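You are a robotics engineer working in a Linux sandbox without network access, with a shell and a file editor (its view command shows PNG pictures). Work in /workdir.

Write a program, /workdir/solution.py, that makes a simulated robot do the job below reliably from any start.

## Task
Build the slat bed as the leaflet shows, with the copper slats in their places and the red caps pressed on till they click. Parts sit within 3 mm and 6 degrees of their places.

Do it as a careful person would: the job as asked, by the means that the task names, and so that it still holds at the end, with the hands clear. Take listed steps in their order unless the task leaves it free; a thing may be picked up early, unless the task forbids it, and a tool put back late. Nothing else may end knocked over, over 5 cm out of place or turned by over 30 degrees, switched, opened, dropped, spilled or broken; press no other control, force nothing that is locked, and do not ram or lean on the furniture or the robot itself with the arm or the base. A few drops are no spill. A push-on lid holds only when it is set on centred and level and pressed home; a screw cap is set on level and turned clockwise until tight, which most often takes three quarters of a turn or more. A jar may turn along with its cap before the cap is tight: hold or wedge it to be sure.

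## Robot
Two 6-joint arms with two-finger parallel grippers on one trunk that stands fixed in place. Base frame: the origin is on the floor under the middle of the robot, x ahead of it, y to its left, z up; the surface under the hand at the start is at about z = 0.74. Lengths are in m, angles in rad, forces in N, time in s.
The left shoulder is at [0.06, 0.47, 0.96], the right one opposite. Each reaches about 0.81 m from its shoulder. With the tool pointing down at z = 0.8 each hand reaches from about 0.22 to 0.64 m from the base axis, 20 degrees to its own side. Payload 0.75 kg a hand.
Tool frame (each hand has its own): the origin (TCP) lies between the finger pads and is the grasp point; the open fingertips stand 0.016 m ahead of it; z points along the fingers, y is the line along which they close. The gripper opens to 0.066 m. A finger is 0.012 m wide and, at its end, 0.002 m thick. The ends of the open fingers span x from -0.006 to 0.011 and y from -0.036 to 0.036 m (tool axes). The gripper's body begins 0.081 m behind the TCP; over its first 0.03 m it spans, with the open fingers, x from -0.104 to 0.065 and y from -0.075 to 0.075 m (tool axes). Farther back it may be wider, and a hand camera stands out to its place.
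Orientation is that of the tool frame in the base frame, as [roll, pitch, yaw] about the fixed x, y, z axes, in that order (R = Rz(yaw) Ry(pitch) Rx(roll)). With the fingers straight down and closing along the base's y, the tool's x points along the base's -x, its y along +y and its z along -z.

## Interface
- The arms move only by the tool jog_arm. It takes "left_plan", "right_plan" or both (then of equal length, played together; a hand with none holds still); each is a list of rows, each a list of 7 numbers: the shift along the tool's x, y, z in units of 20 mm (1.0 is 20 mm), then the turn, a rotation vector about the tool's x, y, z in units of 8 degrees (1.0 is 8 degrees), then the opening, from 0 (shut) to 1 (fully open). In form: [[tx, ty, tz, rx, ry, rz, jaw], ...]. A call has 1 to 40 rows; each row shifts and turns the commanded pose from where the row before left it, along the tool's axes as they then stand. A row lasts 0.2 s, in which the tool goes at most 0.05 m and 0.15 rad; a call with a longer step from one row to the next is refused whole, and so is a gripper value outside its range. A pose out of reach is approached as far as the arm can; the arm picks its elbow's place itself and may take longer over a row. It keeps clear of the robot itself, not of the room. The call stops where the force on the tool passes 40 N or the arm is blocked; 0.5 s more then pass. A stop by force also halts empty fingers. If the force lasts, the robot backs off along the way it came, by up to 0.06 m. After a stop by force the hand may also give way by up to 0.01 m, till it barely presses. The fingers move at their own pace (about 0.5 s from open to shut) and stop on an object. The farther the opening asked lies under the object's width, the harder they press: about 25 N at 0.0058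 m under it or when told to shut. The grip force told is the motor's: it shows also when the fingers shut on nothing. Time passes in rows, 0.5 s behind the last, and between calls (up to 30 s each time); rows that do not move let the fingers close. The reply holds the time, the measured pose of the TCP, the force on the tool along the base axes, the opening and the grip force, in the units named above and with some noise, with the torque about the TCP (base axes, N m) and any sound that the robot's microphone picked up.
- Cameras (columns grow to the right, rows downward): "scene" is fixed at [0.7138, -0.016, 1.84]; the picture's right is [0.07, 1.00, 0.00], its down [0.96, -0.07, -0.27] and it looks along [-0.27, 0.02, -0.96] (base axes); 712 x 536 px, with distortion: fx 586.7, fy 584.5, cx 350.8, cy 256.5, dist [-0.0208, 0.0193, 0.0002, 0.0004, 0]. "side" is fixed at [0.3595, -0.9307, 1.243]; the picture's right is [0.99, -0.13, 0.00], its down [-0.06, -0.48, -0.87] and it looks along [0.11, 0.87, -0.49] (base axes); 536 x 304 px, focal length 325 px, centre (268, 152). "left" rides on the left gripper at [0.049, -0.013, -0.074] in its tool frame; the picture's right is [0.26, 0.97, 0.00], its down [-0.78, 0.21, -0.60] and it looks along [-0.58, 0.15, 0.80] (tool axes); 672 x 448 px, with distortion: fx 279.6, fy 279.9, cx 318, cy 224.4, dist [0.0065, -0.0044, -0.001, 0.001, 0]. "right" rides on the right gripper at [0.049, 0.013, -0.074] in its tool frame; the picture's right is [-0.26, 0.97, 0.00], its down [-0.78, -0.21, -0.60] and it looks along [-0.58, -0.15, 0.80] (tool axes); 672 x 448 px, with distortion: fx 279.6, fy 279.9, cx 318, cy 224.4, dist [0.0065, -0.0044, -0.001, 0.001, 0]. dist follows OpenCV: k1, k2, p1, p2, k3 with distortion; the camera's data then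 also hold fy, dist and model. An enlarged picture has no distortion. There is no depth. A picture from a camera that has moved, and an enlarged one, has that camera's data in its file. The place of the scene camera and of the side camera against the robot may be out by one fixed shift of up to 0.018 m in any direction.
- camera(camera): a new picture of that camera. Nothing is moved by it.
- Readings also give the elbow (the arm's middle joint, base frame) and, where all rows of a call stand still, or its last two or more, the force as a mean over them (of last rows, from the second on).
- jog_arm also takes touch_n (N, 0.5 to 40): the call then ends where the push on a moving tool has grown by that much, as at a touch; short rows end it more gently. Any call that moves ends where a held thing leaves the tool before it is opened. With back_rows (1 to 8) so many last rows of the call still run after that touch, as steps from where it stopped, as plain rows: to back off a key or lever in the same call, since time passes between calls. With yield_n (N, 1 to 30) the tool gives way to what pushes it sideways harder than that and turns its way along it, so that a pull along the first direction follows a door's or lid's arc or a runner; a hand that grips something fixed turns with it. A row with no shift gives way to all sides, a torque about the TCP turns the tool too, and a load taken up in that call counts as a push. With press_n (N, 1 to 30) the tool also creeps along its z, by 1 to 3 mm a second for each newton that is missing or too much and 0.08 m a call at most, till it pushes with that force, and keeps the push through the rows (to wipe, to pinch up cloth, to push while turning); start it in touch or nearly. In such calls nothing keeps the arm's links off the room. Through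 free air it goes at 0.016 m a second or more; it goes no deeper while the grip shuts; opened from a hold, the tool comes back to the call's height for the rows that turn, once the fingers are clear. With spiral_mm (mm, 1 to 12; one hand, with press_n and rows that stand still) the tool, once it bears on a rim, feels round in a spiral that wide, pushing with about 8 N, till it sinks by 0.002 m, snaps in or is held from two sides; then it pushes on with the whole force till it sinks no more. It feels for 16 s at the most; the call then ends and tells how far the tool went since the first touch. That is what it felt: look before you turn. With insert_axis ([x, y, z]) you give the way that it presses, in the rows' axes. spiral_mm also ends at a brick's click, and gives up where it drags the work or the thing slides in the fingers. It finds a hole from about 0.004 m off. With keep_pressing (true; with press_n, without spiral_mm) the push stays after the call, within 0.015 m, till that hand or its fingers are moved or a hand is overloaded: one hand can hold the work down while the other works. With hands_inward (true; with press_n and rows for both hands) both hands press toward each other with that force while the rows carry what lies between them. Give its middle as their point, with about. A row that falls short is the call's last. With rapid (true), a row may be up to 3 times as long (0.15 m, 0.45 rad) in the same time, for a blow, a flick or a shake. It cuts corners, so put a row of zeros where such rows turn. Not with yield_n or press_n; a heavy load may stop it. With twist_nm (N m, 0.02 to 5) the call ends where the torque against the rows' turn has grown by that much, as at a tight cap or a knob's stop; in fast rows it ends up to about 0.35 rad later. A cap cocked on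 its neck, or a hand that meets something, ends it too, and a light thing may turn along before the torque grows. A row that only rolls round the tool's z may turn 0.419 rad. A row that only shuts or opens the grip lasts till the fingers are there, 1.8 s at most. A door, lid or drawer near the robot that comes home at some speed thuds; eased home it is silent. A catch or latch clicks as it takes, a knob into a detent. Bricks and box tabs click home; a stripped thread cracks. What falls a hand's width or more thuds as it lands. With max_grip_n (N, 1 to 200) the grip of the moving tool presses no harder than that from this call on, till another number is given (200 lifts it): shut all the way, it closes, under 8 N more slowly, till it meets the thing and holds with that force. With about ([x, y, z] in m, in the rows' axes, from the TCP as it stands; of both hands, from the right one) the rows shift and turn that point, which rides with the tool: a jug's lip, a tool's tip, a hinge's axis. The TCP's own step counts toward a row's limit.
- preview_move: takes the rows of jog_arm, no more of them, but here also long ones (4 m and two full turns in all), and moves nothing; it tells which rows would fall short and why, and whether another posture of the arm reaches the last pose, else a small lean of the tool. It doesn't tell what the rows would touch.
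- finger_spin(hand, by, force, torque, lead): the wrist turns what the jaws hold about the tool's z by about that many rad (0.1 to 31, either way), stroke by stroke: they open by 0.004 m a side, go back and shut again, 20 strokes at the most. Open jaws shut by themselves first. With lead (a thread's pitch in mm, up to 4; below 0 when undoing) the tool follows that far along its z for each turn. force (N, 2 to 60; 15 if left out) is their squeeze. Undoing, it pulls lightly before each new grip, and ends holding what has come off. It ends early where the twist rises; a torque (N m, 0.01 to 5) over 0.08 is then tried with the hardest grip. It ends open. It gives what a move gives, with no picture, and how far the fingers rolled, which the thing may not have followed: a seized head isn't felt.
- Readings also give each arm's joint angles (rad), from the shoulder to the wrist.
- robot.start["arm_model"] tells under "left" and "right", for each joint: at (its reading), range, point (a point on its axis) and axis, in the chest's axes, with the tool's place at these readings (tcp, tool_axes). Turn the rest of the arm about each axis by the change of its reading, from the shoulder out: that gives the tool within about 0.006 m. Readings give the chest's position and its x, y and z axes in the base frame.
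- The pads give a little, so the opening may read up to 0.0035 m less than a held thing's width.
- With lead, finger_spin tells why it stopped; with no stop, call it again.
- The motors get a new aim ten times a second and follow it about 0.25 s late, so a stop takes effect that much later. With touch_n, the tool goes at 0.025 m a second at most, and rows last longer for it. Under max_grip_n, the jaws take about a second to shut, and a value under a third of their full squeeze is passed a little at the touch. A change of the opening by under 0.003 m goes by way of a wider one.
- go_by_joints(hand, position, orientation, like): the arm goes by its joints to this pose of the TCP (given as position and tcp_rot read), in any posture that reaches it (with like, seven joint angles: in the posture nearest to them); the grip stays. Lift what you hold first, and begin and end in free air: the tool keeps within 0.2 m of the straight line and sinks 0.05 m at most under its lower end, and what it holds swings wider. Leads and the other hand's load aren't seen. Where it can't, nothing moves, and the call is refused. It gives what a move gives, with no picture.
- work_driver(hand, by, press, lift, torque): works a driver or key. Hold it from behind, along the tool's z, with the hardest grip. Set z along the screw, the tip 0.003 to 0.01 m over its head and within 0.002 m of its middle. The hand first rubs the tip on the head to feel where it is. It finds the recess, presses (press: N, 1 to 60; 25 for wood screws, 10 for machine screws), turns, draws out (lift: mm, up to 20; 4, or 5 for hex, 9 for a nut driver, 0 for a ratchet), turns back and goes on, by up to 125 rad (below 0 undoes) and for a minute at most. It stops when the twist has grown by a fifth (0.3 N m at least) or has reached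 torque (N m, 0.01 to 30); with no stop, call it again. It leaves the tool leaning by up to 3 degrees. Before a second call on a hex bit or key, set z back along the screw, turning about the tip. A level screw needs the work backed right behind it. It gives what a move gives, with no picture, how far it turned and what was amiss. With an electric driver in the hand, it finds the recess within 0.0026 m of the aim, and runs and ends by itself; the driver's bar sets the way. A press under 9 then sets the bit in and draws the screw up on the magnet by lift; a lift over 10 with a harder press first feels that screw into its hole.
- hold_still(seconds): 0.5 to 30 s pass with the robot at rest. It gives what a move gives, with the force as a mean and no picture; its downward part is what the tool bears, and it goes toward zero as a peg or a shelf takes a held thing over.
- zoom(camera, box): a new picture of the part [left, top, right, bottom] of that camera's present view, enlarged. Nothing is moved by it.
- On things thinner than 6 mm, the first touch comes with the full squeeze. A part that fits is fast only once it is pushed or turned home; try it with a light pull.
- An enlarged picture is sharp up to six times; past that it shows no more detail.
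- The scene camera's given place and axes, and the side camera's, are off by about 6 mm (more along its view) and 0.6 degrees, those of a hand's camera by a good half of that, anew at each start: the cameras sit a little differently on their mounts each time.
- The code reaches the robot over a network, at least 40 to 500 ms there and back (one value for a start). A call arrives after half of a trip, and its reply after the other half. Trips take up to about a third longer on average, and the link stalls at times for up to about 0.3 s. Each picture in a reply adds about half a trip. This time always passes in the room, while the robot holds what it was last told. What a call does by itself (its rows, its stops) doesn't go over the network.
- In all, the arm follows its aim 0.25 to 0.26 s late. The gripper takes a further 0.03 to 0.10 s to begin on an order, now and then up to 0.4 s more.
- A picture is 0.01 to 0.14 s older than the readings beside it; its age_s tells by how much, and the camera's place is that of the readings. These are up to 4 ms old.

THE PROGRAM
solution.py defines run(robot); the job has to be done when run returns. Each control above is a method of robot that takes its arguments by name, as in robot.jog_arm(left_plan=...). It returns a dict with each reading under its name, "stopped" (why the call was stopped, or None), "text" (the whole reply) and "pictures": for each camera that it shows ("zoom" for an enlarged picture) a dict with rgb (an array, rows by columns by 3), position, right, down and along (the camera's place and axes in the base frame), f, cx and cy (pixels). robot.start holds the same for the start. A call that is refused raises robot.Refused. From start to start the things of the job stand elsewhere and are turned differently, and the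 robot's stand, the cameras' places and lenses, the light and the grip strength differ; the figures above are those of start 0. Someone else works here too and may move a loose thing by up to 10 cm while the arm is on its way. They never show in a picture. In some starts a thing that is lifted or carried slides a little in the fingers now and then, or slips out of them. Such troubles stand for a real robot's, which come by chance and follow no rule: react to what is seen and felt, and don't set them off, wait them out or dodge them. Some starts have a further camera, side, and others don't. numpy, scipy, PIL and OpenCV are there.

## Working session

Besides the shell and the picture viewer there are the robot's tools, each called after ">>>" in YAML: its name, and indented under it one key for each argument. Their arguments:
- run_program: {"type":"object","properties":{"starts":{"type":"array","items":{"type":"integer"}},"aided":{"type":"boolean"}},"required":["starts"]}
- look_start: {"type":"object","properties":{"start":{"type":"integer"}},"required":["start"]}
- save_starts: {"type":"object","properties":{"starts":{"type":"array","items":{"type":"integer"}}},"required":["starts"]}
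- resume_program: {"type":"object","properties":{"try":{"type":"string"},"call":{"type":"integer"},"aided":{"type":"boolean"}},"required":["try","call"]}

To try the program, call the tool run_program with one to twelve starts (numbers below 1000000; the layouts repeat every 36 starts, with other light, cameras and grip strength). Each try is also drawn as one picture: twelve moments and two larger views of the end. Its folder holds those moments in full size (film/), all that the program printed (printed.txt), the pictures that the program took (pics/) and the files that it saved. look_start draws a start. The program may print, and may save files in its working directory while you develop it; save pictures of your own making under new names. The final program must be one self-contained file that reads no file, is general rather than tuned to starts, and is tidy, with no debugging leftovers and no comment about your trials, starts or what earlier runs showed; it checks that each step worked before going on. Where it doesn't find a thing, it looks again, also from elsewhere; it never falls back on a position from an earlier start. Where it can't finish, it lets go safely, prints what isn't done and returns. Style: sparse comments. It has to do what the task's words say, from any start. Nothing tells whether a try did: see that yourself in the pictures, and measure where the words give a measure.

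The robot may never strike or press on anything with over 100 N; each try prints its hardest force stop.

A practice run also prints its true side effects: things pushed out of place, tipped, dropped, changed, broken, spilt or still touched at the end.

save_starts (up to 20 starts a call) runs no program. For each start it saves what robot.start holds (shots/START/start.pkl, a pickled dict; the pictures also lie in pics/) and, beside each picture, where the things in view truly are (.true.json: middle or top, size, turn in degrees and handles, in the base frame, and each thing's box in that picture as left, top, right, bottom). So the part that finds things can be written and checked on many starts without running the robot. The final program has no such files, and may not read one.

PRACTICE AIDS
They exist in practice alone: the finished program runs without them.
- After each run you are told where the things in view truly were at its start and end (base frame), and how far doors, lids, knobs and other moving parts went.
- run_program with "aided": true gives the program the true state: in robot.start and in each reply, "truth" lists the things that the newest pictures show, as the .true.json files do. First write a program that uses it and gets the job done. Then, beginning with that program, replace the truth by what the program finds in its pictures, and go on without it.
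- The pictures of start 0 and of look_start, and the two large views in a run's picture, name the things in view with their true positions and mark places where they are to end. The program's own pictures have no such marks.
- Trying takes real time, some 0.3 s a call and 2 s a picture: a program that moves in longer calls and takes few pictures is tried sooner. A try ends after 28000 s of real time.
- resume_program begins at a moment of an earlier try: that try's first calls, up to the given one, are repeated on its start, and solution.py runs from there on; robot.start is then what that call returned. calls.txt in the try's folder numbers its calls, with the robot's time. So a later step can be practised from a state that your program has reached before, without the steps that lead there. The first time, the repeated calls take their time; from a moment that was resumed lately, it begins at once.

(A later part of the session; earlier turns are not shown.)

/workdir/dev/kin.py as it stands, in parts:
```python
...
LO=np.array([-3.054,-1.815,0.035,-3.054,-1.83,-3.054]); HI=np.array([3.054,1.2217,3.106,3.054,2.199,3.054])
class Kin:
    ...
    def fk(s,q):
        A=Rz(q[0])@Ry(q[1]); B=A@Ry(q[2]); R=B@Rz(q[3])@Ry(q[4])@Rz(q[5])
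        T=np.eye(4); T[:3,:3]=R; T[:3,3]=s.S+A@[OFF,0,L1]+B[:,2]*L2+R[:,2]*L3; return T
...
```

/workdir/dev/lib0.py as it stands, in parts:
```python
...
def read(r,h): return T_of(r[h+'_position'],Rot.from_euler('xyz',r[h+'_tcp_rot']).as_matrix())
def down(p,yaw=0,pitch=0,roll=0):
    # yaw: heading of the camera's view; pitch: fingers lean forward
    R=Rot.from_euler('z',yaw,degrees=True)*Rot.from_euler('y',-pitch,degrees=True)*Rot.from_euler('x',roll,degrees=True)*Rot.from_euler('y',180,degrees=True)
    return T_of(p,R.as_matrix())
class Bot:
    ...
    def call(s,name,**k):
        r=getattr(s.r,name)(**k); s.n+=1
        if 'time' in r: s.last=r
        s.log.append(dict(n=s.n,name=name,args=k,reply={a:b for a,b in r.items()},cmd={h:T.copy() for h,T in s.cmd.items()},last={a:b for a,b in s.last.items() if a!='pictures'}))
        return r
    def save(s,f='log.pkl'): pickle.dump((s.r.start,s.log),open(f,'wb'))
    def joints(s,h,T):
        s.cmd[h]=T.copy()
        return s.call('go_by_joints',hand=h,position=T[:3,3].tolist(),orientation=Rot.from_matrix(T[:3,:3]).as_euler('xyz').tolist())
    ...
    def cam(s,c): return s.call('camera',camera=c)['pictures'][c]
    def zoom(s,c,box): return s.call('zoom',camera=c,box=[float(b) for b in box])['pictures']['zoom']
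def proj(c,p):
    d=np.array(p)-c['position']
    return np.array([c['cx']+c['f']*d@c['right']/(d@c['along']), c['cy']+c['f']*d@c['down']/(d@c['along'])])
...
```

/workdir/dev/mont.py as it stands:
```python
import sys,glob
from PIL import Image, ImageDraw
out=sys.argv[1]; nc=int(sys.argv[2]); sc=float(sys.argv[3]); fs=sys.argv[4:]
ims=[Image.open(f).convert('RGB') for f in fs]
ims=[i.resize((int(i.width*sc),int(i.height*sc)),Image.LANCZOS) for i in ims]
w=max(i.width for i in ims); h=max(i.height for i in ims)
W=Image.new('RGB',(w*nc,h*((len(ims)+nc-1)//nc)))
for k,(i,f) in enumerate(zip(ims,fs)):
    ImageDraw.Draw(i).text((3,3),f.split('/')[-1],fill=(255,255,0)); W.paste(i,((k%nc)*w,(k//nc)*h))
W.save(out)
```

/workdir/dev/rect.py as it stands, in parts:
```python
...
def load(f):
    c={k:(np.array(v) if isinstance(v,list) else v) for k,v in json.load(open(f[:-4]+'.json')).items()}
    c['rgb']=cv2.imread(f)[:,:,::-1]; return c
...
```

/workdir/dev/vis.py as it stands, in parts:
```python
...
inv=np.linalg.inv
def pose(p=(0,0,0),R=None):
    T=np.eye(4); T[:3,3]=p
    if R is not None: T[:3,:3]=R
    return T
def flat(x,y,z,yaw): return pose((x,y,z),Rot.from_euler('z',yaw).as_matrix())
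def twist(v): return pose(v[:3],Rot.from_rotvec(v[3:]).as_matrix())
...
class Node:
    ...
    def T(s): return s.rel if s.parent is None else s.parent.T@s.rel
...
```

View /workdir/v/all0.png

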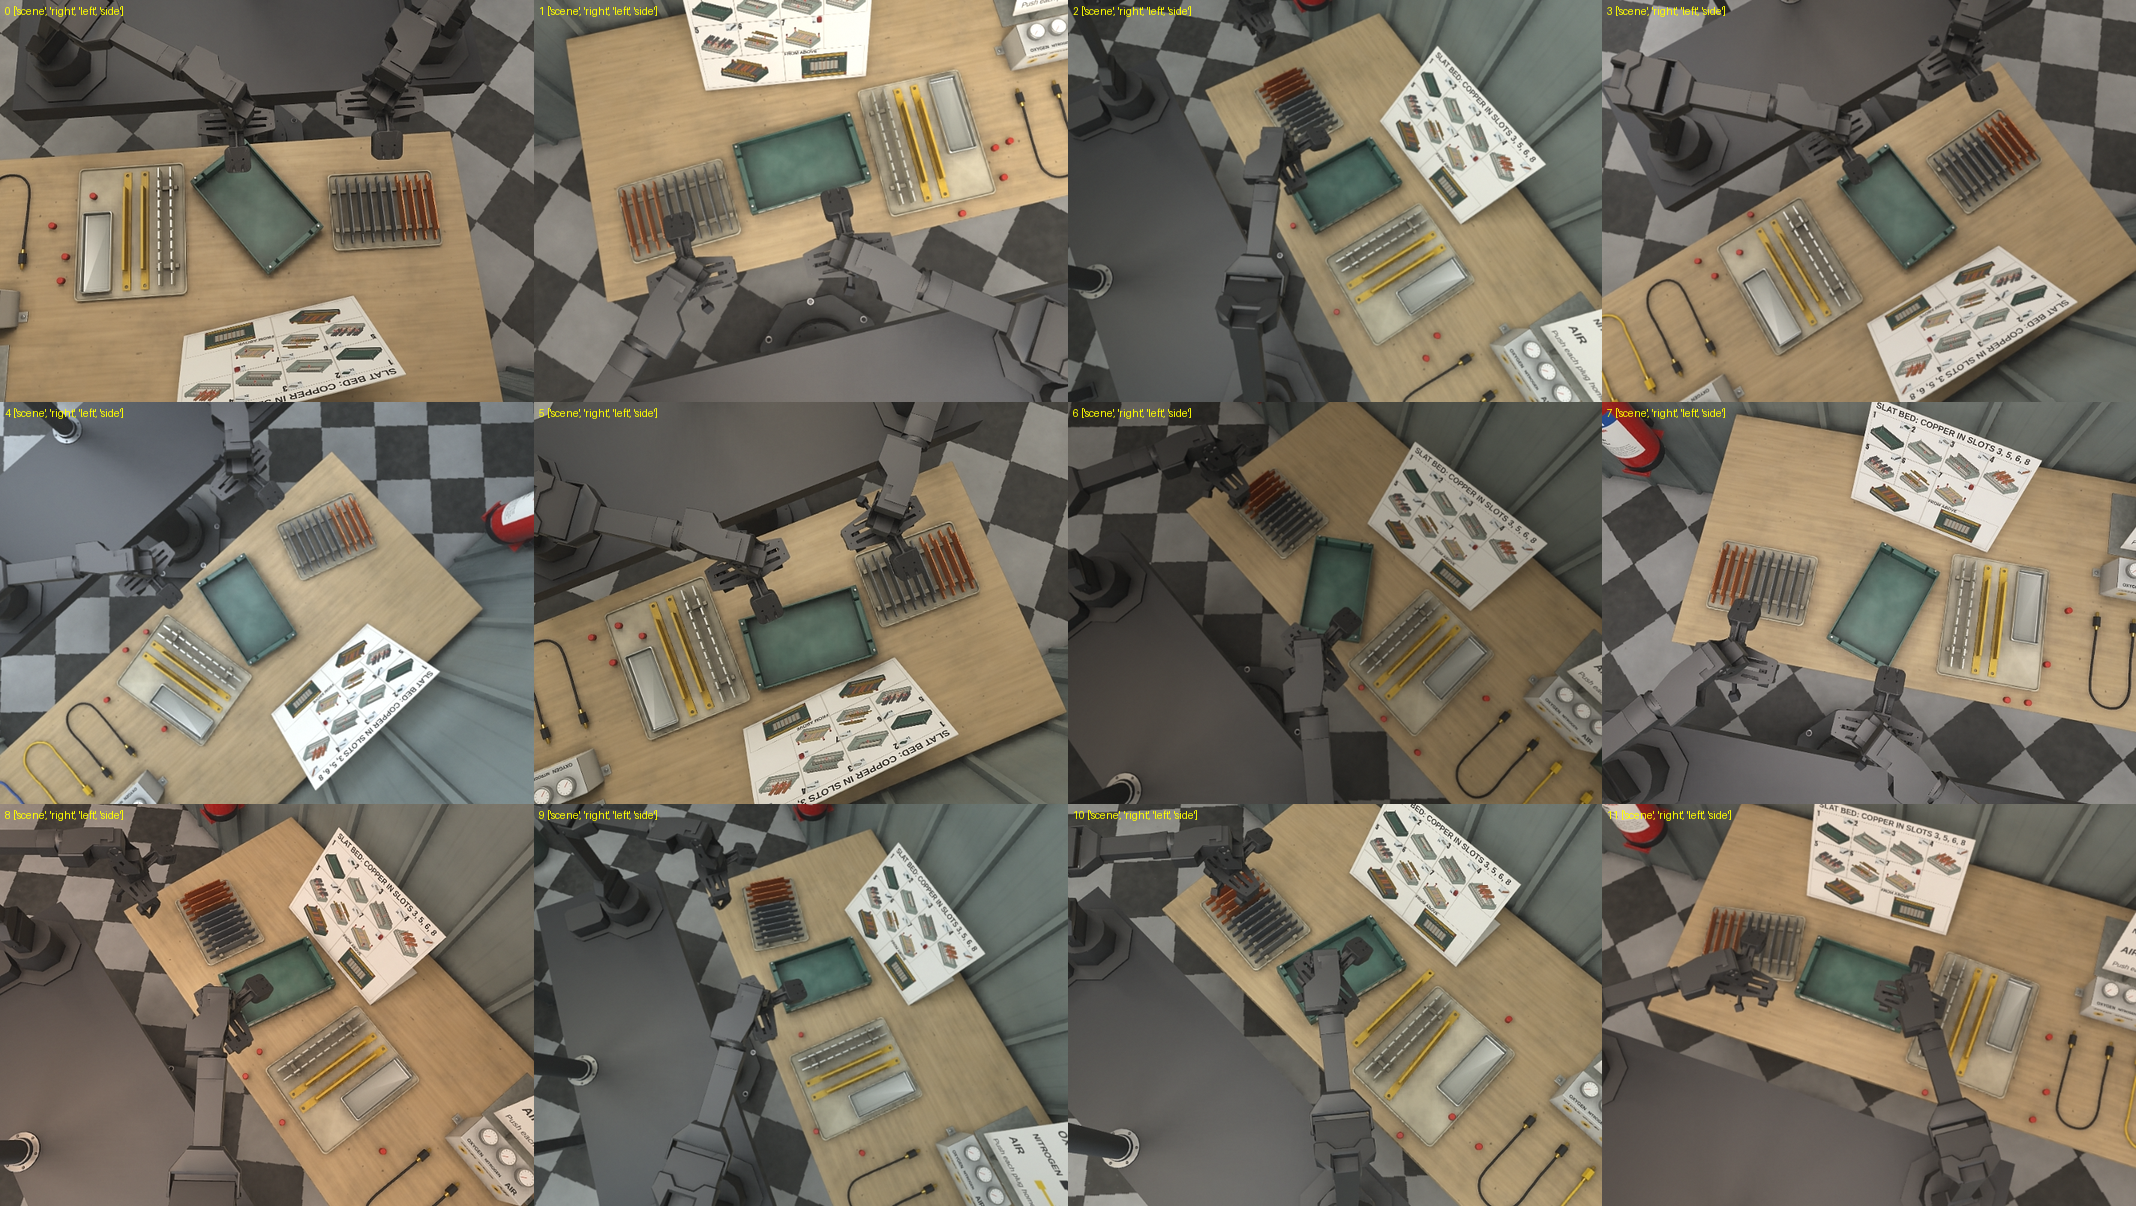

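```bash
cd /workdir; python dev/t4.py 2>&1 | grep -A1 -E '^0 rms|mount' | head -20; ls runs/006_start0 runs/006_start0/pics | head -40; tail -5 runs/008_start0/calls.txt; python - <<'E'
import pickle
st,log=pickle.load(open('runs/008_start0/log.pkl','rb'))
print(log[3]['reply']['text']); print({k:v for k,v in log[3]['reply'].items() if k not in('text','pictures')})
for L in log:
    if L['name']=='camera' and L['args']['camera']=='right':
        print(L['reply'].keys()); print({k:v for k,v in L['reply']['pictures']['right'].items() if k!='rgb'}); break
print(st.keys())
E
```

```text
right mount [[-0.258, -0.776, -0.5756, 0.0482], [0.9661, -0.2071, -0.1538, 0.013], [0.0001, -0.5958, 0.8031, -0.075], [0.0, 0.0, 0.0, 1.0]]
0 rms [0.45 0.6  0.35 0.14 0.11 0.07]
   off [ 13.99  -1.06   0.2  -17.41 -18.83   4.61] mount [-2.69 -2.09 -2.64  0.02 -1.88 -0.57] base [-2.17  0.98  0.28  0.91  2.5  -7.31] flex [0. 0. 0. 0. 0. 0.]
1 rms [0.45 0.57 0.36 0.13 0.11 0.07]
   off [ 14.47   3.03  -2.75 -17.16 -19.5    4.17] mount [-2.66 -2.07 -2.64 -0.03 -1.8  -0.52] base [-2.24  0.66  0.58  0.54  2.69 -8.24] flex [ -0.    -3.93   6.64 -15.82 -13.78   0.  ]
2 rms [0.46 0.53 0.31 0.14 0.1  0.08]
   off [ 20.5    4.53   2.03 -12.32 -13.69   4.11] mount [-2.66 -2.18 -2.61 -0.01 -1.83 -0.54] base [-2.26  0.47  0.12  0.18  2.91 -8.43] flex [  0.     1.65 -19.17 -51.35  49.31  -0.  ]
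    [-3.28 -6.    4.66 -1.77 -5.22  0.3  -5.49 -4.97  2.55 -5.05 -2.67 -0.24]
--
left mount [[0.2573, -0.7754, -0.5767, 0.0494], [0.9663, 0.2059, 0.1543, -0.0135], [-0.0009, -0.597, 0.8022, -0.0741], [0.0, 0.0, 0.0, 1.0]]
0 rms [0.48 0.75 0.3  0.12 0.1  0.12]
   off [  0.08 -10.82  -2.89   2.95  70.12  47.62] mount [ 0.66  2.95 -0.5   3.43 -1.29 -0.32] base [ 0.37  5.19 -1.52  6.01 13.09 -0.47] flex [0. 0. 0. 0. 0. 0.]
1 rms [0.47 0.75 0.28 0.12 0.1  0.12]
   off [ 0.51 -9.63 -1.5   2.8  70.1  47.36] mount [ 0.67  2.97 -0.51  3.16 -1.25 -0.3 ] base [ 0.61  5.25 -1.45  5.94 12.64 -1.19] flex [  0.    -1.12  -3.1   14.29 -35.13   0.  ]
2 rms [0.45 0.72 0.26 0.12 0.09 0.13]
   off [ -3.11 -14.93   8.56  14.34  70.38  47.79] mount [ 0.69  3.17 -0.77  3.29 -1.27 -0.32] base [ 0.47  5.64 -1.74  6.29 12.69 -0.8 ] flex [  0.    15.54 -34.97 132.71 -58.37  -0.  ]
    [ -2.85 -12.99  -0.54   6.28  -1.26   0.03   2.51  -0.04   2.98 -12.39   2.1   -0.72]
runs/006_start0:
calls.txt
film
film.png
pics
printed.txt
solution.py

runs/006_start0/pics:
000_left.json
000_left.png
000_right.json
000_right.png
000_scene.json
000_scene.png
000_side.json
000_side.png
221 306.7 s jog_arm
222 306.8 s camera
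223 310.6 s jog_arm
224 310.6 s camera
225 314.0 s jog_arm
time: 6.7
left_position: [0.2515, 0.449, 1.0185]
left_tcp_rot: [-3.14, -0.009, -3.141]
left_force: [5.4, -1.2, 2.2]
left_ft_torque: [-0.04, -0.15, 0.02]
left_opening: 0.0661
left_grasp_force: 0.0
left_joint angles: [0.106, -0.545, 0.0, 2.213, 0.003, 1.482, 0.105]
left_elbow: [-0.0448, 0.48, 1.2478]
right_position: [0.2503, -0.4482, 1.0174]
right_tcp_rot: [3.141, -0.016, -3.14]
right_force: [4.3, 0.6, 2.9]
right_ft_torque: [0.01, 0.24, 0.01]
right_opening: 0.066
right_grasp_force: 0.0
right_joint angles: [0.112, -0.541, 0.0, 2.215, 0.002, 1.485, 0.108]
right_elbow: [-0.0455, -0.4818, 1.2476]
right joints allow a turn about the tool's z of: [2.967, -3.142]
chest position: [0.0, 0.0, 0.96]
chest axes: [[1.0, 0.0, 0.0], [0.0, 1.0, 0.0], [0.0, 0.0, 1.0]]
{'stopped': None, 'time': 6.7, 'left_position': [0.2515, 0.449, 1.0185], 'left_tcp_rot': [-3.14, -0.009, -3.141], 'left_force': [5.4, -1.2, 2.2], 'left_ft_torque': [-0.04, -0.15, 0.02], 'left_opening': 0.0661, 'left_grasp_force': 0.0, 'left_joint angles': [0.106, -0.545, 0.0, 2.213, 0.003, 1.482, 0.105], 'left_elbow': [-0.0448, 0.48, 1.2478], 'right_position': [0.2503, -0.4482, 1.0174], 'right_tcp_rot': [3.141, -0.016, -3.14], 'right_force': [4.3, 0.6, 2.9], 'right_ft_torque': [0.01, 0.24, 0.01], 'right_opening': 0.066, 'right_grasp_force': 0.0, 'right_joint angles': [0.112, -0.541, 0.0, 2.215, 0.002, 1.485, 0.108], 'right_elbow': [-0.0455, -0.4818, 1.2476], "right joints allow a turn about the tool's z of": [2.967, -3.142], 'chest position': [0.0, 0.0, 0.96], 'chest axes': [[1.0, 0.0, 0.0], [0.0, 1.0, 0.0], [0.0, 0.0, 1.0]]}
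dict_keys(['stopped', 'text', 'taken', 'pictures'])
{'position': array([0.3317, 0.0467, 1.0067]), 'right': array([ 0.9198, -0.0667,  0.3867]), 'down': array([-0.2707, -0.8214,  0.5019]), 'along': array([ 0.2842, -0.5664, -0.7736]), 'f': 279.6, 'cx': 318.0, 'cy': 224.4, 'fy': 279.9, 'dist': array([ 0.0065, -0.0044, -0.001 ,  0.001 ,  0.    ]), 'model': 'radial', 'age_s': 0.023}
dict_keys(['stopped', 'text', 'time', 'left_position', 'left_tcp_rot', 'left_force', 'left_ft_torque', 'left_opening', 'left_grasp_force', 'left_joint angles', 'left_elbow', 'right_position', 'right_tcp_rot', 'right_force', 'right_ft_torque', 'right_opening', 'right_grasp_force', 'right_joint angles', 'right_elbow', 'chest position', 'chest axes', 'pictures', 'arm_model'])
```

```bash
cd /workdir; cat > dev/ctl.py <<'E'
from lib0 import *
from vis import twist,untwist,inv,pose,flat
CAL0={'right':([13.99,-1.06,0.2,-17.41,-18.83,4.61],[-2.17,0.98,0.28,0.91,2.5,-7.31]),'left':([0.08,-10.82,-2.89,2.95,70.12,47.62],[0.37,5.19,-1.52,6.01,13.09,-0.47])}
class Arm:
    def __init__(s,b,h):
        s.b,s.h,s.K=b,h,Kin(h); s.off=np.array(CAL0[h][0])*1e-3; s.base=twist(np.array(CAL0[h][1])*1e-3)
        s.lo=np.array([-3.5,4,-4,-2,-5,-4.5])*1e-3; s.hi=np.array([3.5,35,20,2,10,4.5])*1e-3
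    @property
    def q(s): return s.K.ik(read(s.b.last,s.h))
    @property
    def aim(s): return s.K.ik(s.b.cmd[s.h])
    def true(s): return s.base@s.K.fk(s.q+s.off)
    def ik(s,T): return s.K.ik(inv(s.base)@T)-s.off
    def send(s,qs,jaw=None,rest=0,**k):
        b,h=s.b,s.h
        if jaw is not None: b.jaw[h]=jaw
        P=[b.cmd[h]]+[s.K.fk(q) for q in qs]; D=[inv(A)@B for A,B in zip(P,P[1:])]
        rows=[[*map(float,d[:3,3]/0.02),*map(float,Rot.from_matrix(d[:3,:3]).as_rotvec(degrees=True)/8),b.jaw[h]] for d in D]+[[0]*6+[b.jaw[h]]]*rest
        b.cmd[h]=P[-1]
        for i in range(0,len(rows),40):
            r=b.call('jog_arm',**{h+'_plan':rows[i:i+40]},**k)
            if r['stopped'] or 'sound' in r['text']: print('  NOTE',r['stopped'],[l for l in r['text'].split('\n') if not l.startswith(('left_','right_','chest','time'))])
        return r
    def lead(s,qa,qb,e,tol=0.0006):
        return np.where(qb-qa>tol,s.lo,np.where(qb-qa<-tol,s.hi,e))
    def learn(s,q0,last=None):
        q=s.q; e=q-s.aim; d=q-q0 if last is None else last
        s.lo=np.where(d>0.0015,e,s.lo); s.hi=np.where(d<-0.0015,e,s.hi)
    def go(s,T,jaw=None,step=0.035):
        qa=s.aim; q0=s.q; qb=s.ik(T); qb=qb-s.lead(q0,qb,q0-qa)
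        assert (qb<HI).all() and (qb>LO).all(),qb
        n=1
        while True:
            P=[s.K.fk(qa+(qb-qa)*i/n) for i in range(n+1)]; D=[inv(A)@B for A,B in zip(P,P[1:])]
            if all(np.linalg.norm(d[:3,3])<step and Rot.from_matrix(d[:3,:3]).magnitude()<step*3.5 for d in D): break
            n+=1
        s.send([qa+(qb-qa)*(i+1)/n for i in range(n)],jaw); s.learn(q0)
    def miss(s,T):
        M=s.true(); return np.r_[(M[:3,3]-T[:3,3])*1e3,Rot.from_matrix(M[:3,:3]@T[:3,:3].T).as_rotvec(degrees=True)]
    def settle(s,T,n=4):
        for i in range(n):
            m=s.miss(T); print('   miss',m.round(2),'e',((s.q-s.aim)*1e3).round(0))
            if np.linalg.norm(m[:3])<.5 and np.linalg.norm(m[3:])<.2: break
            s.go(T)
    def line(s,T,step=0.008,learn=True,**k):
        A=s.true(); d=T[:3,3]-A[:3,3]; w=Rot.from_matrix(A[:3,:3].T@T[:3,:3]).as_rotvec()
        n=int(max(1,np.ceil(np.linalg.norm(d)/step),np.ceil(np.linalg.norm(w)/(step*4))))
        Q=[s.q]+[s.ik(pose(A[:3,3]+d*(i+1)/n,A[:3,:3]@Rot.from_rotvec(w*(i+1)/n).as_matrix())) for i in range(n)]
        e=s.q-s.aim; out=[]; at=Q[0].copy()
        for q in Q[1:]:
            e=s.lead(at,q,e); at=np.where(abs(q-at)>0.0006,q,at); out.append(at-e)
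        r=s.send(out,**k)
        if learn: s.learn(Q[0],np.where((Q[-1]-Q[-2])*(s.q-Q[0])>0,s.q-Q[0],0))
        print('  line miss',s.miss(T).round(2),'e',((s.q-s.aim)*1e3).round(0),'F',r[s.h+'_force'],r[s.h+'_opening'],r[s.h+'_grasp_force'])
        return r
    def grip(s,jaw):
        r=s.send([],jaw,2); print('  grip',r[s.h+'_opening'],r[s.h+'_grasp_force'],r[s.h+'_force'],r[s.h+'_ft_torque']); return r
def up(T,z): return pose((0,0,z))@T
E
cat > solution.py <<'E'
import sys; sys.path.insert(0,'/workdir/dev')
from ctl import *
np.set_printoptions(suppress=True,linewidth=200)
def scene(b,p,w=60):
    c=b.r.start['pictures']['scene']; u,v=proj(c,p); b.zoom('scene',[u-w,v-w*.75,u+w,v+w*.75])
def run(robot):
    b=Bot(robot)
    b.joints('left',down([0.25,0.45,1.02])); b.joints('right',down([0.35,-0.15,1.0]))
    R=Arm(b,'right'); F=flat(0.448,-0.006,0.74,np.radians(36))
    # pan by its left wall
    G=down([0.537,-0.407+0.036,0.745+0.020],0,10)
    R.go(up(G,.08),.25); R.line(up(G,.03)); R.settle(up(G,.03)); b.cam('right')
    R.line(G); R.grip(0); b.cam('right'); R.line(up(G,.10)); b.cam('right'); b.cam('side')
    r=b.call('hold_still',seconds=1); print(r['right_force'],r['right_ft_torque'])
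    P=F@down([0,0.036,0.0069+0.020],0,10)
    R.go(up(P,.10)); R.line(up(P,.03)); R.settle(up(P,.03)); b.cam('right'); scene(b,F[:3,3],100)
    R.line(P); R.grip(.25); R.line(up(P,.12)); scene(b,F[:3,3],100)
    # comb
    G=down([0.485,-0.217,0.749+0.034],0,15)
    R.go(up(G,.08),.25); R.line(up(G,.03)); R.settle(up(G,.03)); b.cam('right')
    R.line(G); R.grip(0); b.cam('right'); R.line(up(G,.10)); b.cam('right'); b.cam('side')
    r=b.call('hold_still',seconds=1); print(r['right_force'],r['right_ft_torque'])
    P=F@down([0,0.054,0.0069+0.034],0,15)
    R.go(up(P,.10)); R.line(up(P,.05)); R.settle(up(P,.05)); b.cam('right'); scene(b,F[:3,3],100); b.zoom('right',[170,0,450,187])
    R.line(P,.004); b.cam('right'); R.grip(.25); R.line(up(P,.12)); scene(b,F[:3,3],100)
    # frame by its right wall
    G=F@down([0,-0.088,0.035],0,10)
    R.go(up(G,.08),.25); R.line(up(G,.04)); R.settle(up(G,.04)); b.cam('right')
    R.line(G); R.grip(0)
    G2=pose((.07,0,0))@G; R.line(G2); scene(b,F[:3,3],140)
    G3=pose((.07,0,0))@F@flat(0,0,0,-.6)@inv(F)@G; R.line(G3); scene(b,F[:3,3],140)
    R.line(up(G3,.03)); b.cam('side'); b.cam('right'); R.line(G3)
    R.grip(.25); R.line(up(G3,.1))
    b.save()
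E
```

```text
(no output)
```

>>> run_program:
  starts: [0]

```text
start 0: the program crashed; ended at 73 s after 65 calls; force stops 0; side effects: sb base is still touched; picture: runs/009_start0/film.png
truly, at the start (base frame, m): slat frame middle [0.448, -0.006, 0.773], turned -144.0 degrees; slag pan middle [0.537, -0.407, 0.755], turned 0.0 degrees; slat comb middle [0.485, -0.217, 0.768], turned 0.0 degrees; slat comb middle [0.485, -0.247, 0.768], turned 0.0 degrees; steel slat middle [0.477, 0.333, 0.769], turned -1.0 degrees; steel slat middle [0.477, 0.307, 0.769], turned -1.0 degrees; copper slat middle [0.479, 0.437, 0.769], turned -1.0 degrees; steel slat middle [0.476, 0.281, 0.769], turned -1.0 degrees; copper slat middle [0.479, 0.411, 0.769], turned -1.0 degrees; copper slat middle [0.478, 0.385, 0.769], turned -1.0 degrees; steel slat middle [0.476, 0.255, 0.769], turned -1.0 degrees; copper slat middle [0.478, 0.359, 0.769], turned -1.0 degrees; steel slat middle [0.476, 0.229, 0.769], turned -1.0 degrees; steel slat middle [0.475, 0.203, 0.769], turned -1.0 degrees; fence middle [0.485, -0.29, 0.763], turned 0.0 degrees; fence middle [0.485, -0.335, 0.763], turned 0.0 degrees
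truly, at the end (base frame, m): slat frame middle [0.448, -0.006, 0.773], turned -144.0 degrees; slag pan middle [0.45, 0.0, 0.757], turned 36.0 degrees; slat comb middle [0.425, 0.046, 0.787], turned 36.0 degrees; slat comb middle [0.485, -0.247, 0.768], turned 0.0 degrees; steel slat middle [0.477, 0.333, 0.769], turned -1.0 degrees; steel slat middle [0.477, 0.307, 0.769], turned -1.0 degrees; copper slat middle [0.479, 0.437, 0.769], turned -1.0 degrees; steel slat middle [0.476, 0.281, 0.769], turned -1.0 degrees; copper slat middle [0.479, 0.411, 0.769], turned -1.0 degrees; copper slat middle [0.478, 0.385, 0.769], turned -1.0 degrees; steel slat middle [0.476, 0.255, 0.769], turned -1.0 degrees; copper slat middle [0.478, 0.359, 0.769], turned -1.0 degrees; steel slat middle [0.476, 0.229, 0.769], turned -1.0 degrees; steel slat middle [0.475, 0.203, 0.769], turned -1.0 degrees; fence middle [0.485, -0.29, 0.763], turned 0.0 degrees; fence middle [0.485, -0.335, 0.763], turned 0.0 degrees
.  5.  5. -3.  2. -2.]
   miss [-0.84 -0.36 -0.99 -0.13  0.21  0.03] e [-2.  6.  6. -0. -3. -2.]
  line miss [-0.04  1.04  2.51  0.15 -0.21  0.04] e [-1.  0.  6. -2.  2.  0.] F [1.4, 0.3, 2.3] 0.0165 0.0
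  grip 0.0038 25.6 [0.0, -0.3, 6.8] [-0.19, 0.31, -0.03]
  line miss [-0.06 -1.95 -5.52 -0.02  0.08 -0.18] e [ 2. 39. 23. -2. -6.  0.] F [1.0, 1.0, -10.0] 0.0038 25.4
[2.4, 0.8, -9.0] [0.08, -0.22, 0.04]
  line miss [-1.16  0.37  2.3   0.24  0.32 -0.02] e [-3. 12.  8.  6.  5. -1.] F [1.0, 0.5, 0.5] 0.0038 24.6
   miss [-1.16  0.37  2.3   0.24  0.32 -0.02] e [-3. 12.  8.  6.  5. -1.]
   miss [-1.06  0.48 -1.82 -0.02  0.49  0.06] e [-3. 18.  6.  6. 10. -5.]
   miss [-0.67  0.3  -3.   -0.26  0.17  0.09] e [-2. 48.  1. -1.  9. -2.]
   miss [-1.08  0.31 -4.   -0.17  0.24  0.01] e [-1. 47.  6.  0.  4. -1.]
  line miss [ 7.36  6.05 30.4   2.5  -1.64 -0.24] e [-7.  2.  1. -1.  3. -2.] F [3.3, 3.0, 3.6] 0.0038 25.5
  grip 0.017 0.1 [2.7, 2.8, 0.0] [-0.16, 0.18, -0.03]
  line miss [ 0.34  0.5  -2.53  0.17 -0.38 -0.3 ] e [-0. 36. 22. -6. -8.  4.] F [2.2, 2.5, -4.6] 0.017 0.1
  line miss [-1.11  3.47  2.76  0.21  0.28  0.42] e [ 1.  6.  6.  1.  7. -8.] F [-2.7, -2.4, 2.1] 0.017 0.1
   miss [-1.11  3.47  2.76  0.21  0.28  0.42] e [ 1.  6.  6.  1.  7. -8.]
   miss [ 1.3  -0.43  0.06  0.12  0.21 -0.1 ] e [-2. 31. -3.  4. 12. -5.]
   miss [ 0.68 -2.19 -4.92 -0.03 -0.04 -0.07] e [-4. 29.  9.  3. -3. -6.]
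   miss [ 2.21 -0.82  2.07 -0.07 -0.   -0.09] e [-3. 30.  9.  0.  3. -8.]
  line miss [ 1.24 -1.34  1.48 -0.04  0.02 -0.47] e [-3.  4.  5. -2.  2. -0.] F [0.8, 0.3, 3.7] 0.017 0.1
  grip 0.0038 25.5 [-5.8, -5.1, 4.9] [0.11, -0.02, 0.09]
Traceback (most recent call last):
  File "solution.py", line 30, in run
    G2=pose((.07,0,0))@G; R.line(G2); scene(b,F[:3,3],140)
                          ~~~~~~^^^^
  File "/workdir/dev/ctl.py", line 48, in line
    Q=[s.q]+[s.ik(pose(A[:3,3]+d*(i+1)/n,A[:3,:3]@Rot.from_rotvec(w*(i+1)/n).as_matrix())) for i in range(n)]
             ~~~~^^^^^^^^^^^^^^^^^^^^^^^^^^^^^^^^^^^^^^^^^^^^^^^^^^^^^^^^^^^^^^^^^^^^^^^^^
  File "/workdir/dev/ctl.py", line 13, in ik
    def ik(s,T): return s.K.ik(inv(s.base)@T)-s.off
                        ~~~~~~~~~~~~~~~~~~~~~^~~~~~
TypeError: unsupported operand type(s) for -: 'NoneType' and 'float'
```

```bash
cd /workdir; cat runs/009_start0/printed.txt | head -60; ls runs/009_start0/pics | grep png
```

```text
  line miss [ 0.48  2.17 -1.75  0.09  0.11 -0.04] e [ 0.  6. -4.  0. 10. -1.] F [1.1, -0.3, 4.2] 0.0165 0.0
   miss [ 0.48  2.17 -1.75  0.09  0.11 -0.04] e [ 0.  6. -4.  0. 10. -1.]
   miss [-1.11  1.58 -0.74 -0.02 -0.01 -0.  ] e [ 5. 35. -0. -3.  7. 10.]
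   miss [ 1.28  2.46  2.37  0.14 -0.23  0.19] e [ 4. 32. 15.  0. -2.  3.]
   miss [-1.42  1.56 -0.54  0.08 -0.06  0.53] e [3. 4. 7. 0. 0. 1.]
  line miss [ 1.59  2.37  1.96  0.23 -0.22  0.71] e [ 3.  5.  1.  6.  2. -6.] F [0.8, 1.0, 3.2] 0.0165 0.1
  grip 0.0027 24.6 [-2.2, -0.8, 4.9] [0.04, 0.06, -0.1]
  line miss [-0.83 -0.67 -3.56  0.1   0.15  0.  ] e [-2. 36. 20.  3. -9. -2.] F [1.6, 0.6, -7.5] 0.0027 25.0
[2.6, 0.8, -7.1] [0.09, -0.24, 0.04]
  line miss [-2.91 -1.15 -5.86 -0.59  0.29  0.31] e [ 1.  6. 16.  2. -1. -3.] F [-3.2, -5.7, 1.2] 0.0027 24.9
   miss [-2.91 -1.15 -5.86 -0.59  0.29  0.31] e [ 1.  6. 16.  2. -1. -3.]
   miss [-1.4   0.93 -1.85 -0.11  0.21 -0.05] e [ 0. 43. 24.  5. -3. -1.]
   miss [-1.42  1.04 -2.03 -0.01 -0.01 -0.05] e [ 1. 39. 17.  1. -5.  3.]
   miss [-0.81  1.23 -0.43 -0.02 -0.01 -0.06] e [ 1. 43. 17.  4. -0.  2.]
  line miss [ 3.07  5.21 23.11  1.33 -1.36  0.33] e [ 1.  6. 12. -1.  2.  1.] F [-0.1, -0.2, 2.0] 0.0027 24.7
  grip 0.0165 0.1 [-0.9, -1.6, 2.1] [-0.23, 0.05, -0.03]
  line miss [ 0.75  0.21  1.21  0.15 -0.39 -0.01] e [-2.  1. 25.  1. -8. -1.] F [-5.7, -7.4, -0.7] 0.0165 0.0
  line miss [-4.15 -2.92 -4.7  -0.4   0.34  0.04] e [-1.  6.  5.  2.  6. -6.] F [-4.5, -4.1, 2.8] 0.0165 0.1
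   miss [-4.15 -2.92 -4.7  -0.4   0.34  0.04] e [-1.  6.  5.  2.  6. -6.]
   miss [ 2.45  1.26  2.65  0.09 -0.36  0.09] e [-2.  5. 16. -1. -5. -1.]
   miss [ 0.74  0.47  0.44  0.15 -0.24 -0.12] e [-2.  5.  5. -3.  2. -2.]
   miss [-0.84 -0.36 -0.99 -0.13  0.21  0.03] e [-2.  6.  6. -0. -3. -2.]
  line miss [-0.04  1.04  2.51  0.15 -0.21  0.04] e [-1.  0.  6. -2.  2.  0.] F [1.4, 0.3, 2.3] 0.0165 0.0
  grip 0.0038 25.6 [0.0, -0.3, 6.8] [-0.19, 0.31, -0.03]
  line miss [-0.06 -1.95 -5.52 -0.02  0.08 -0.18] e [ 2. 39. 23. -2. -6.  0.] F [1.0, 1.0, -10.0] 0.0038 25.4
[2.4, 0.8, -9.0] [0.08, -0.22, 0.04]
  line miss [-1.16  0.37  2.3   0.24  0.32 -0.02] e [-3. 12.  8.  6.  5. -1.] F [1.0, 0.5, 0.5] 0.0038 24.6
   miss [-1.16  0.37  2.3   0.24  0.32 -0.02] e [-3. 12.  8.  6.  5. -1.]
   miss [-1.06  0.48 -1.82 -0.02  0.49  0.06] e [-3. 18.  6.  6. 10. -5.]
   miss [-0.67  0.3  -3.   -0.26  0.17  0.09] e [-2. 48.  1. -1.  9. -2.]
   miss [-1.08  0.31 -4.   -0.17  0.24  0.01] e [-1. 47.  6.  0.  4. -1.]
  line miss [ 7.36  6.05 30.4   2.5  -1.64 -0.24] e [-7.  2.  1. -1.  3. -2.] F [3.3, 3.0, 3.6] 0.0038 25.5
  grip 0.017 0.1 [2.7, 2.8, 0.0] [-0.16, 0.18, -0.03]
  line miss [ 0.34  0.5  -2.53  0.17 -0.38 -0.3 ] e [-0. 36. 22. -6. -8.  4.] F [2.2, 2.5, -4.6] 0.017 0.1
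  line miss [-1.11  3.47  2.76  0.21  0.28  0.42] e [ 1.  6.  6.  1.  7. -8.] F [-2.7, -2.4, 2.1] 0.017 0.1
   miss [-1.11  3.47  2.76  0.21  0.28  0.42] e [ 1.  6.  6.  1.  7. -8.]
   miss [ 1.3  -0.43  0.06  0.12  0.21 -0.1 ] e [-2. 31. -3.  4. 12. -5.]
   miss [ 0.68 -2.19 -4.92 -0.03 -0.04 -0.07] e [-4. 29.  9.  3. -3. -6.]
   miss [ 2.21 -0.82  2.07 -0.07 -0.   -0.09] e [-3. 30.  9.  0.  3. -8.]
  line miss [ 1.24 -1.34  1.48 -0.04  0.02 -0.47] e [-3.  4.  5. -2.  2. -0.] F [0.8, 0.3, 3.7] 0.017 0.1
  grip 0.0038 25.5 [-5.8, -5.1, 4.9] [0.11, -0.02, 0.09]
Traceback (most recent call last):
  File "solution.py", line 30, in run
    G2=pose((.07,0,0))@G; R.line(G2); scene(b,F[:3,3],140)
                          ~~~~~~^^^^
  File "/workdir/dev/ctl.py", line 48, in line
    Q=[s.q]+[s.ik(pose(A[:3,3]+d*(i+1)/n,A[:3,:3]@Rot.from_rotvec(w*(i+1)/n).as_matrix())) for i in range(n)]
             ~~~~^^^^^^^^^^^^^^^^^^^^^^^^^^^^^^^^^^^^^^^^^^^^^^^^^^^^^^^^^^^^^^^^^^^^^^^^^
  File "/workdir/dev/ctl.py", line 13, in ik
    def ik(s,T): return s.K.ik(inv(s.base)@T)-s.off
                        ~~~~~~~~~~~~~~~~~~~~~^~~~~~
TypeError: unsupported operand type(s) for -: 'NoneType' and 'float'
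000_left.png
000_right.png
000_scene.png
000_side.png
010_right.png
014_right.png
017_right.png
018_side.png
027_right.png
028_zoom.png
033_zoom.png
042_right.png
045_right.png
048_right.png
049_side.png
058_right.png
059_zoom.png
060_zoom.png
063_right.png
067_zoom.png
075_right.png
```

View /workdir/runs/009_start0/film.png

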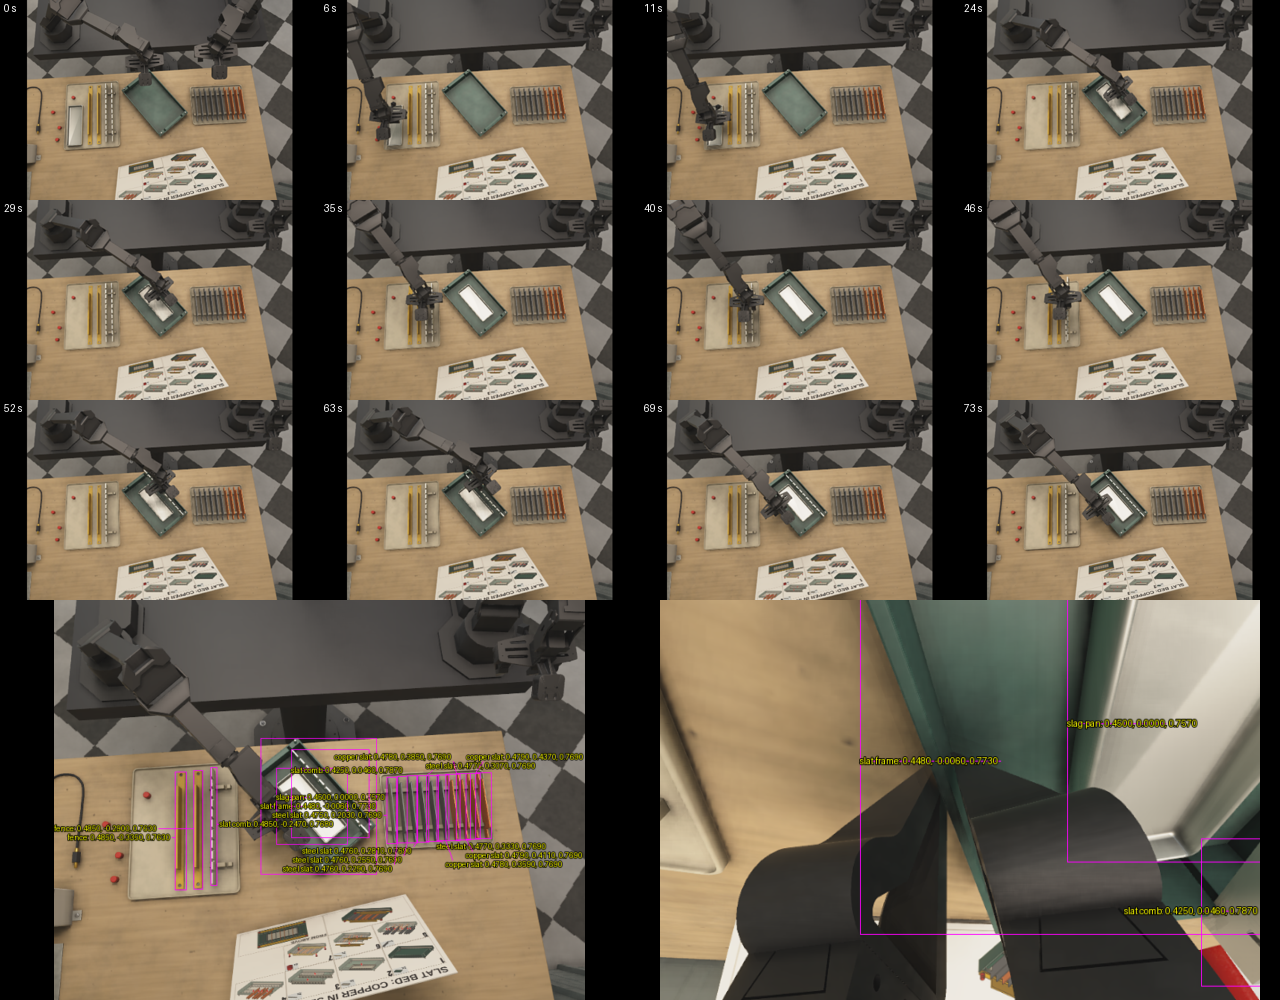

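```bash
cd /workdir; cat runs/005_start0/solution.py | head -40; head -50 runs/005_start0/printed.txt | cut -c1-170; cat runs/006_start0/solution.py | head -40;  head -60 runs/006_start0/printed.txt | cut -c1-170
```

```text
import sys; sys.path.insert(0,'/workdir/dev')
from lib0 import *
def run(robot):
    b=Bot(robot); h='right'
    b.joints(h,down([0.45,-0.2,0.92])); print('joints',*b.err(h),b.last['right_force'])
    b.call('hold_still',seconds=3); print('hold',*b.err(h),b.last['right_force'])
    for ax in range(3):
        for st in [1,1,1,1,-1,-1,-1,-1,-1,-1,3,3,-3,-3,10,-10,30,-30]:
            d=np.zeros(3); d[ax]=st/1000
            p0=b.pose(h)[:3,3]
            b.shift(h,d); print(ax,st,((b.pose(h)[:3,3]-p0)*1000).round(1),*b.err(h),b.last['right_force'])
    b.call('hold_still',seconds=3); print('hold',*b.err(h),b.last['right_force'])
    b.save()
joints [ -1.1  -2.8 -16.1] [-1.28  1.9  -0.59] [9.7, 6.5, -1.2]
hold [ -1.9  -2.1 -15.6] [-1.17  1.89 -0.36] [9.4, 6.5, -0.8]
0 1 [0.  0.  0.1] [ -2.9  -2.1 -15.5] [-1.17  1.89 -0.36] [6.5, 4.6, -1.7]
0 1 [0.  0.1 0.2] [ -3.9  -2.  -15.3] [-1.17  1.95 -0.3 ] [1.5, 1.6, -2.8]
0 1 [0.4 0.  0.2] [ -4.5  -2.  -15.1] [-1.18  1.84 -0.19] [-0.9, -1.3, -3.3]
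0 1 [0.5 0.  0.4] [ -5.   -2.  -14.7] [-1.12  1.72 -0.19] [-1.7, -1.3, -3.0]
0 -1 [0.1 0.3 0.3] [ -3.9  -1.7 -14.4] [-1.12  1.72 -0.19] [-1.8, -1.8, -2.5]
0 -1 [0.1 0.  0.2] [ -2.8  -1.7 -14.2] [-1.12  1.72 -0.19] [3.2, 1.9, -1.2]
0 -1 [-0.3 -0.1 -0.2] [ -2.1  -1.8 -14.4] [-1.12  1.72 -0.19] [8.9, 6.4, -0.2]
0 -1 [-1.1 -0.9 -1.6] [ -2.2  -2.7 -16. ] [-1.18  1.89 -0.19] [10.6, 6.0, -1.2]
0 -1 [0.  0.  0.1] [ -1.2  -2.7 -15.9] [-1.18  1.89 -0.19] [9.0, 5.0, -1.2]
0 -1 [-1.8  0.2 -0.3] [ -2.   -2.5 -16.2] [-1.29  1.89 -0.07] [9.7, 7.2, -1.4]
0 3 [0.7 0.5 0.8] [ -4.3  -2.  -15.4] [-1.18  1.83 -0.07] [-1.5, -1.9, -3.0]
0 3 [2.6 0.8 3.2] [ -4.7  -1.2 -12.2] [-0.89  1.38 -0.2 ] [-4.1, -2.6, -2.5]
0 -3 [ 0.  -0.1  0.1] [ -1.7  -1.3 -12.1] [-0.89  1.38 -0.2 ] [4.5, 2.8, -0.3]
0 -3 [-2.7 -1.5 -3.6] [ -1.4  -2.8 -15.7] [-1.18  1.89 -0.07] [9.4, 6.5, -0.2]
0 10 [8.3 1.4 9.6] [-3.1 -1.4 -6.1] [-0.55  0.8  -0.2 ] [-7.3, -4.2, -1.4]
0 -10 [-7.8 -0.8 -8.7] [ -0.9  -2.2 -14.8] [-1.18  1.78  0.04] [9.2, 4.9, -0.3]
0 30 [28.  -0.4  9. ] [-2.9 -2.6 -5.8] [-0.49  0.92 -0.37] [-8.2, -5.5, -0.5]
0 -30 [-28.8   0.8  -8. ] [ -1.7  -1.8 -13.8] [-1.18  1.89  0.04] [9.6, 6.6, -1.2]
1 1 [-0.2 -0.1 -0.2] [ -1.9  -2.9 -14. ] [-1.18  1.89 -0.07] [10.0, 7.4, -0.2]
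1 1 [-0.3  0.6  0.1] [ -2.2  -3.3 -13.9] [-1.18  1.78 -0.07] [6.5, 4.1, -0.9]
1 1 [-0.4  0.8  0. ] [ -2.6  -3.5 -13.9] [-1.18  1.78 -0.07] [0.2, -0.1, -2.5]
1 1 [-0.4  0.9  0. ] [ -3.   -3.6 -13.9] [-1.18  1.78 -0.07] [-0.7, 0.3, -2.9]
1 -1 [0.1 0.1 0.1] [ -2.9  -2.5 -13.8] [-1.18  1.78 -0.07] [5.3, 4.0, -1.7]
1 -1 [0.  0.  0.1] [ -2.9  -1.5 -13.7] [-1.12  1.72 -0.07] [3.7, 3.3, -1.2]
1 -1 [0.  0.  0.1] [ -2.9  -0.5 -13.6] [-1.12  1.72 -0.07] [6.3, 4.5, -0.6]
1 -1 [-0.4 -0.7 -1.4] [ -3.3  -0.2 -15. ] [-1.12  1.72 -0.07] [9.1, 6.0, -0.2]
1 -1 [-0.2 -1.2 -1.4] [ -3.5  -0.4 -16.4] [-1.18  1.78 -0.19] [9.4, 7.3, -1.2]
1 -1 [ 0.8 -1.2  0.1] [ -2.7  -0.6 -16.3] [-1.18  1.78 -0.19] [10.1, 6.0, -0.9]
1 3 [0.  0.  0.1] [ -2.7  -3.6 -16.2] [-1.18  1.78 -0.19] [1.5, 1.0, -3.8]
1 3 [-1.3  3.2  1.4] [ -4.   -3.4 -14.8] [-1.12  1.66 -0.01] [-1.8, -1.4, -3.7]
1 -3 [1.1 0.  0.9] [ -2.9  -0.4 -13.9] [-1.01  1.61 -0.08] [2.6, 2.0, -1.5]
1 -3 [ 0.6 -3.  -1.2] [ -2.3  -0.4 -15.1] [-1.06  1.72 -0.19] [8.3, 6.1, -0.4]
1 10 [-1.   6.6  4.1] [ -3.3  -3.8 -11. ] [-0.78  1.32 -0.02] [-4.9, -3.6, -1.8]
1 -10 [ 0.9 -7.6 -4.5] [ -2.4  -1.4 -15.5] [-1.17  1.89 -0.3 ] [9.2, 7.1, -1.4]
1 30 [-1.  28.4  7.5] [-3.4 -3.  -8. ] [-0.61  0.8   0.21] [-8.4, -4.5, -1.2]
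1 -30 [  1.3 -29.5  -8.8] [ -2.1  -2.5 -16.8] [-1.17  1.89 -0.36] [9.7, 6.7, -0.3]
2 1 [-0.7 -0.3 -0.2] [ -2.8  -2.8 -18. ] [-1.29  1.9  -0.41] [5.3, 2.7, -3.5]
2 1 [-0.2 -0.2  0.2] [ -3.   -3.  -18.8] [-1.29  2.01 -0.36] [3.1, 2.1, -4.7]
2 1 [-0.4 -0.2  1. ] [ -3.4  -3.2 -18.8] [-1.29  2.01 -0.36] [3.2, 2.7, -4.2]
2 1 [0.1 0.  1.2] [ -3.3  -3.2 -18.6] [-1.4   2.12 -0.35] [0.4, 0.0, -4.9]
2 -1 [0.1 0.1 0.2] [ -3.2  -3.1 -17.4] [-1.29  2.01 -0.36] [4.2, 1.9, -3.1]
2 -1 [0.  0.  0.2] [ -3.2  -3.1 -16.2] [-1.29  2.01 -0.36] [4.4, 3.7, -2.6]
2 -1 [-0.1  0.2  0.2] [ -3.3  -2.9 -15. ] [-1.29  2.01 -0.36] [5.8, 2.7, -1.9]
2 -1 [1.  0.4 0.1] [ -2.3  -2.5 -13.9] [-1.23  1.78 -0.36] [6.1, 4.2, -1.2]
2 -1 [0.4 0.3 0.1] [ -1.9  -2.2 -12.8] [-1.12  1.72 -0.3 ] [5.9, 4.3, -0.2]
2 -1 [ 0.4  0.2 -0.2] [ -1.5  -2.  -12. ] [-1.    1.49 -0.25] [6.1, 5.0, 0.4]
2 3 [-0.1 -0.1  0. ] [ -1.6  -2.1 -15. ] [-1.    1.49 -0.25] [4.4, 2.7, -2.2]
2 3 [-1.5 -0.8  0.4] [ -3.1  -2.9 -17.6] [-1.29  1.89 -0.3 ] [1.2, -0.4, -4.8]
import sys; sys.path.insert(0,'/workdir/dev')
from lib0 import *
def look(b,h,pts,k=3):
    c=b.cam(h)
    for p in pts:
        u,v=proj(c,p); w,hh=336/k,224/k
        u=np.clip(u,w,672-w); v=np.clip(v,hh,448-hh)
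        b.zoom(h,[u-w,v-hh,u+w,v+hh])
def run(robot):
    b=Bot(robot); h='right'
    b.joints('left',down([0.35,0.35,1.0]))
    b.joints(h,down([0.485,-0.10,0.90],-90,15))
    look(b,h,[[0.485,-0.217,0.77],[0.36,-0.217,0.77],[0.61,-0.217,0.77]])
    b.joints(h,down([0.38,-0.13,0.86],-90,25))
    look(b,h,[[0.36,-0.217,0.77],[0.42,-0.217,0.77]],4)
    b.joints(h,down([0.44,-0.03,0.90],36,0))
    look(b,h,[[0.448+0.12,-0.006+0.088,0.78]],3)
    b.joints(h,down([0.43,-0.0,0.86],180+36-360,10))
    look(b,h,[[0.448-0.12+0.035,-0.006-0.088-0.048,0.78],[0.448-0.12-0.035,-0.006-0.088+0.048,0.78]],4)
    b.joints(h,down([0.42,-0.46,0.84],0,0))
    look(b,h,[[0.47,-0.49,0.75],[0.45,-0.407,0.76]],5)
    b.joints(h,down([0.30,-0.45,1.0],0,0))
    h='left'
    b.joints(h,down([0.44,0.11,0.86],90,20))
    look(b,h,[[0.475,0.203,0.77],[0.40,0.203,0.77]],3)
    b.joints(h,down([0.477,0.333,0.85],0,0))
    look(b,h,[[0.477,0.333,0.789]],2)
    b.move(h,b.cmd[h],jaw=0.25,rest=2)
    look(b,h,[[0.477,0.333,0.789]],2)
    b.move(h,b.cmd[h],jaw=0.04,rest=2)
    look(b,h,[])
    b.save()
Traceback (most recent call last):
  File "solution.py", line 12, in run
    b.joints(h,down([0.485,-0.10,0.90],-90,15))
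    ~~~~~~~~^^^^^^^^^^^^^^^^^^^^^^^^^^^^^^^^^^^
  File "/workdir/dev/lib0.py", line 21, in joints
    return s.call('go_by_joints',hand=h,position=T[:3,3].tolist(),orientation=Rot.from_matrix(T[:3,:3]).as_euler('xyz').tolist())
           ~~~~~~^^^^^^^^^^^^^^^^^^^^^^^^^^^^^^^^^^^^^^^^^^^^^^^^^^^^^^^^^^^^^^^^^^^^^^^^^^^^^^^^^^^^^^^^^^^^^^^^^^^^^^^^^^^^^^^^
  File "/workdir/dev/lib0.py", line 14, in call
    r=getattr(s.r,name)(**k); s.n+=1
Refused: it found no way there; nothing moved
```

```bash
cd /workdir/runs/009_start0/pics; python /workdir/dev/mont.py /workdir/v/a.png 3 0.9 014_right.png 017_right.png 027_right.png 045_right.png 048_right.png 058_right.png 059_zoom.png 060_zoom.png 067_zoom.png
```

```text
(no output)
```

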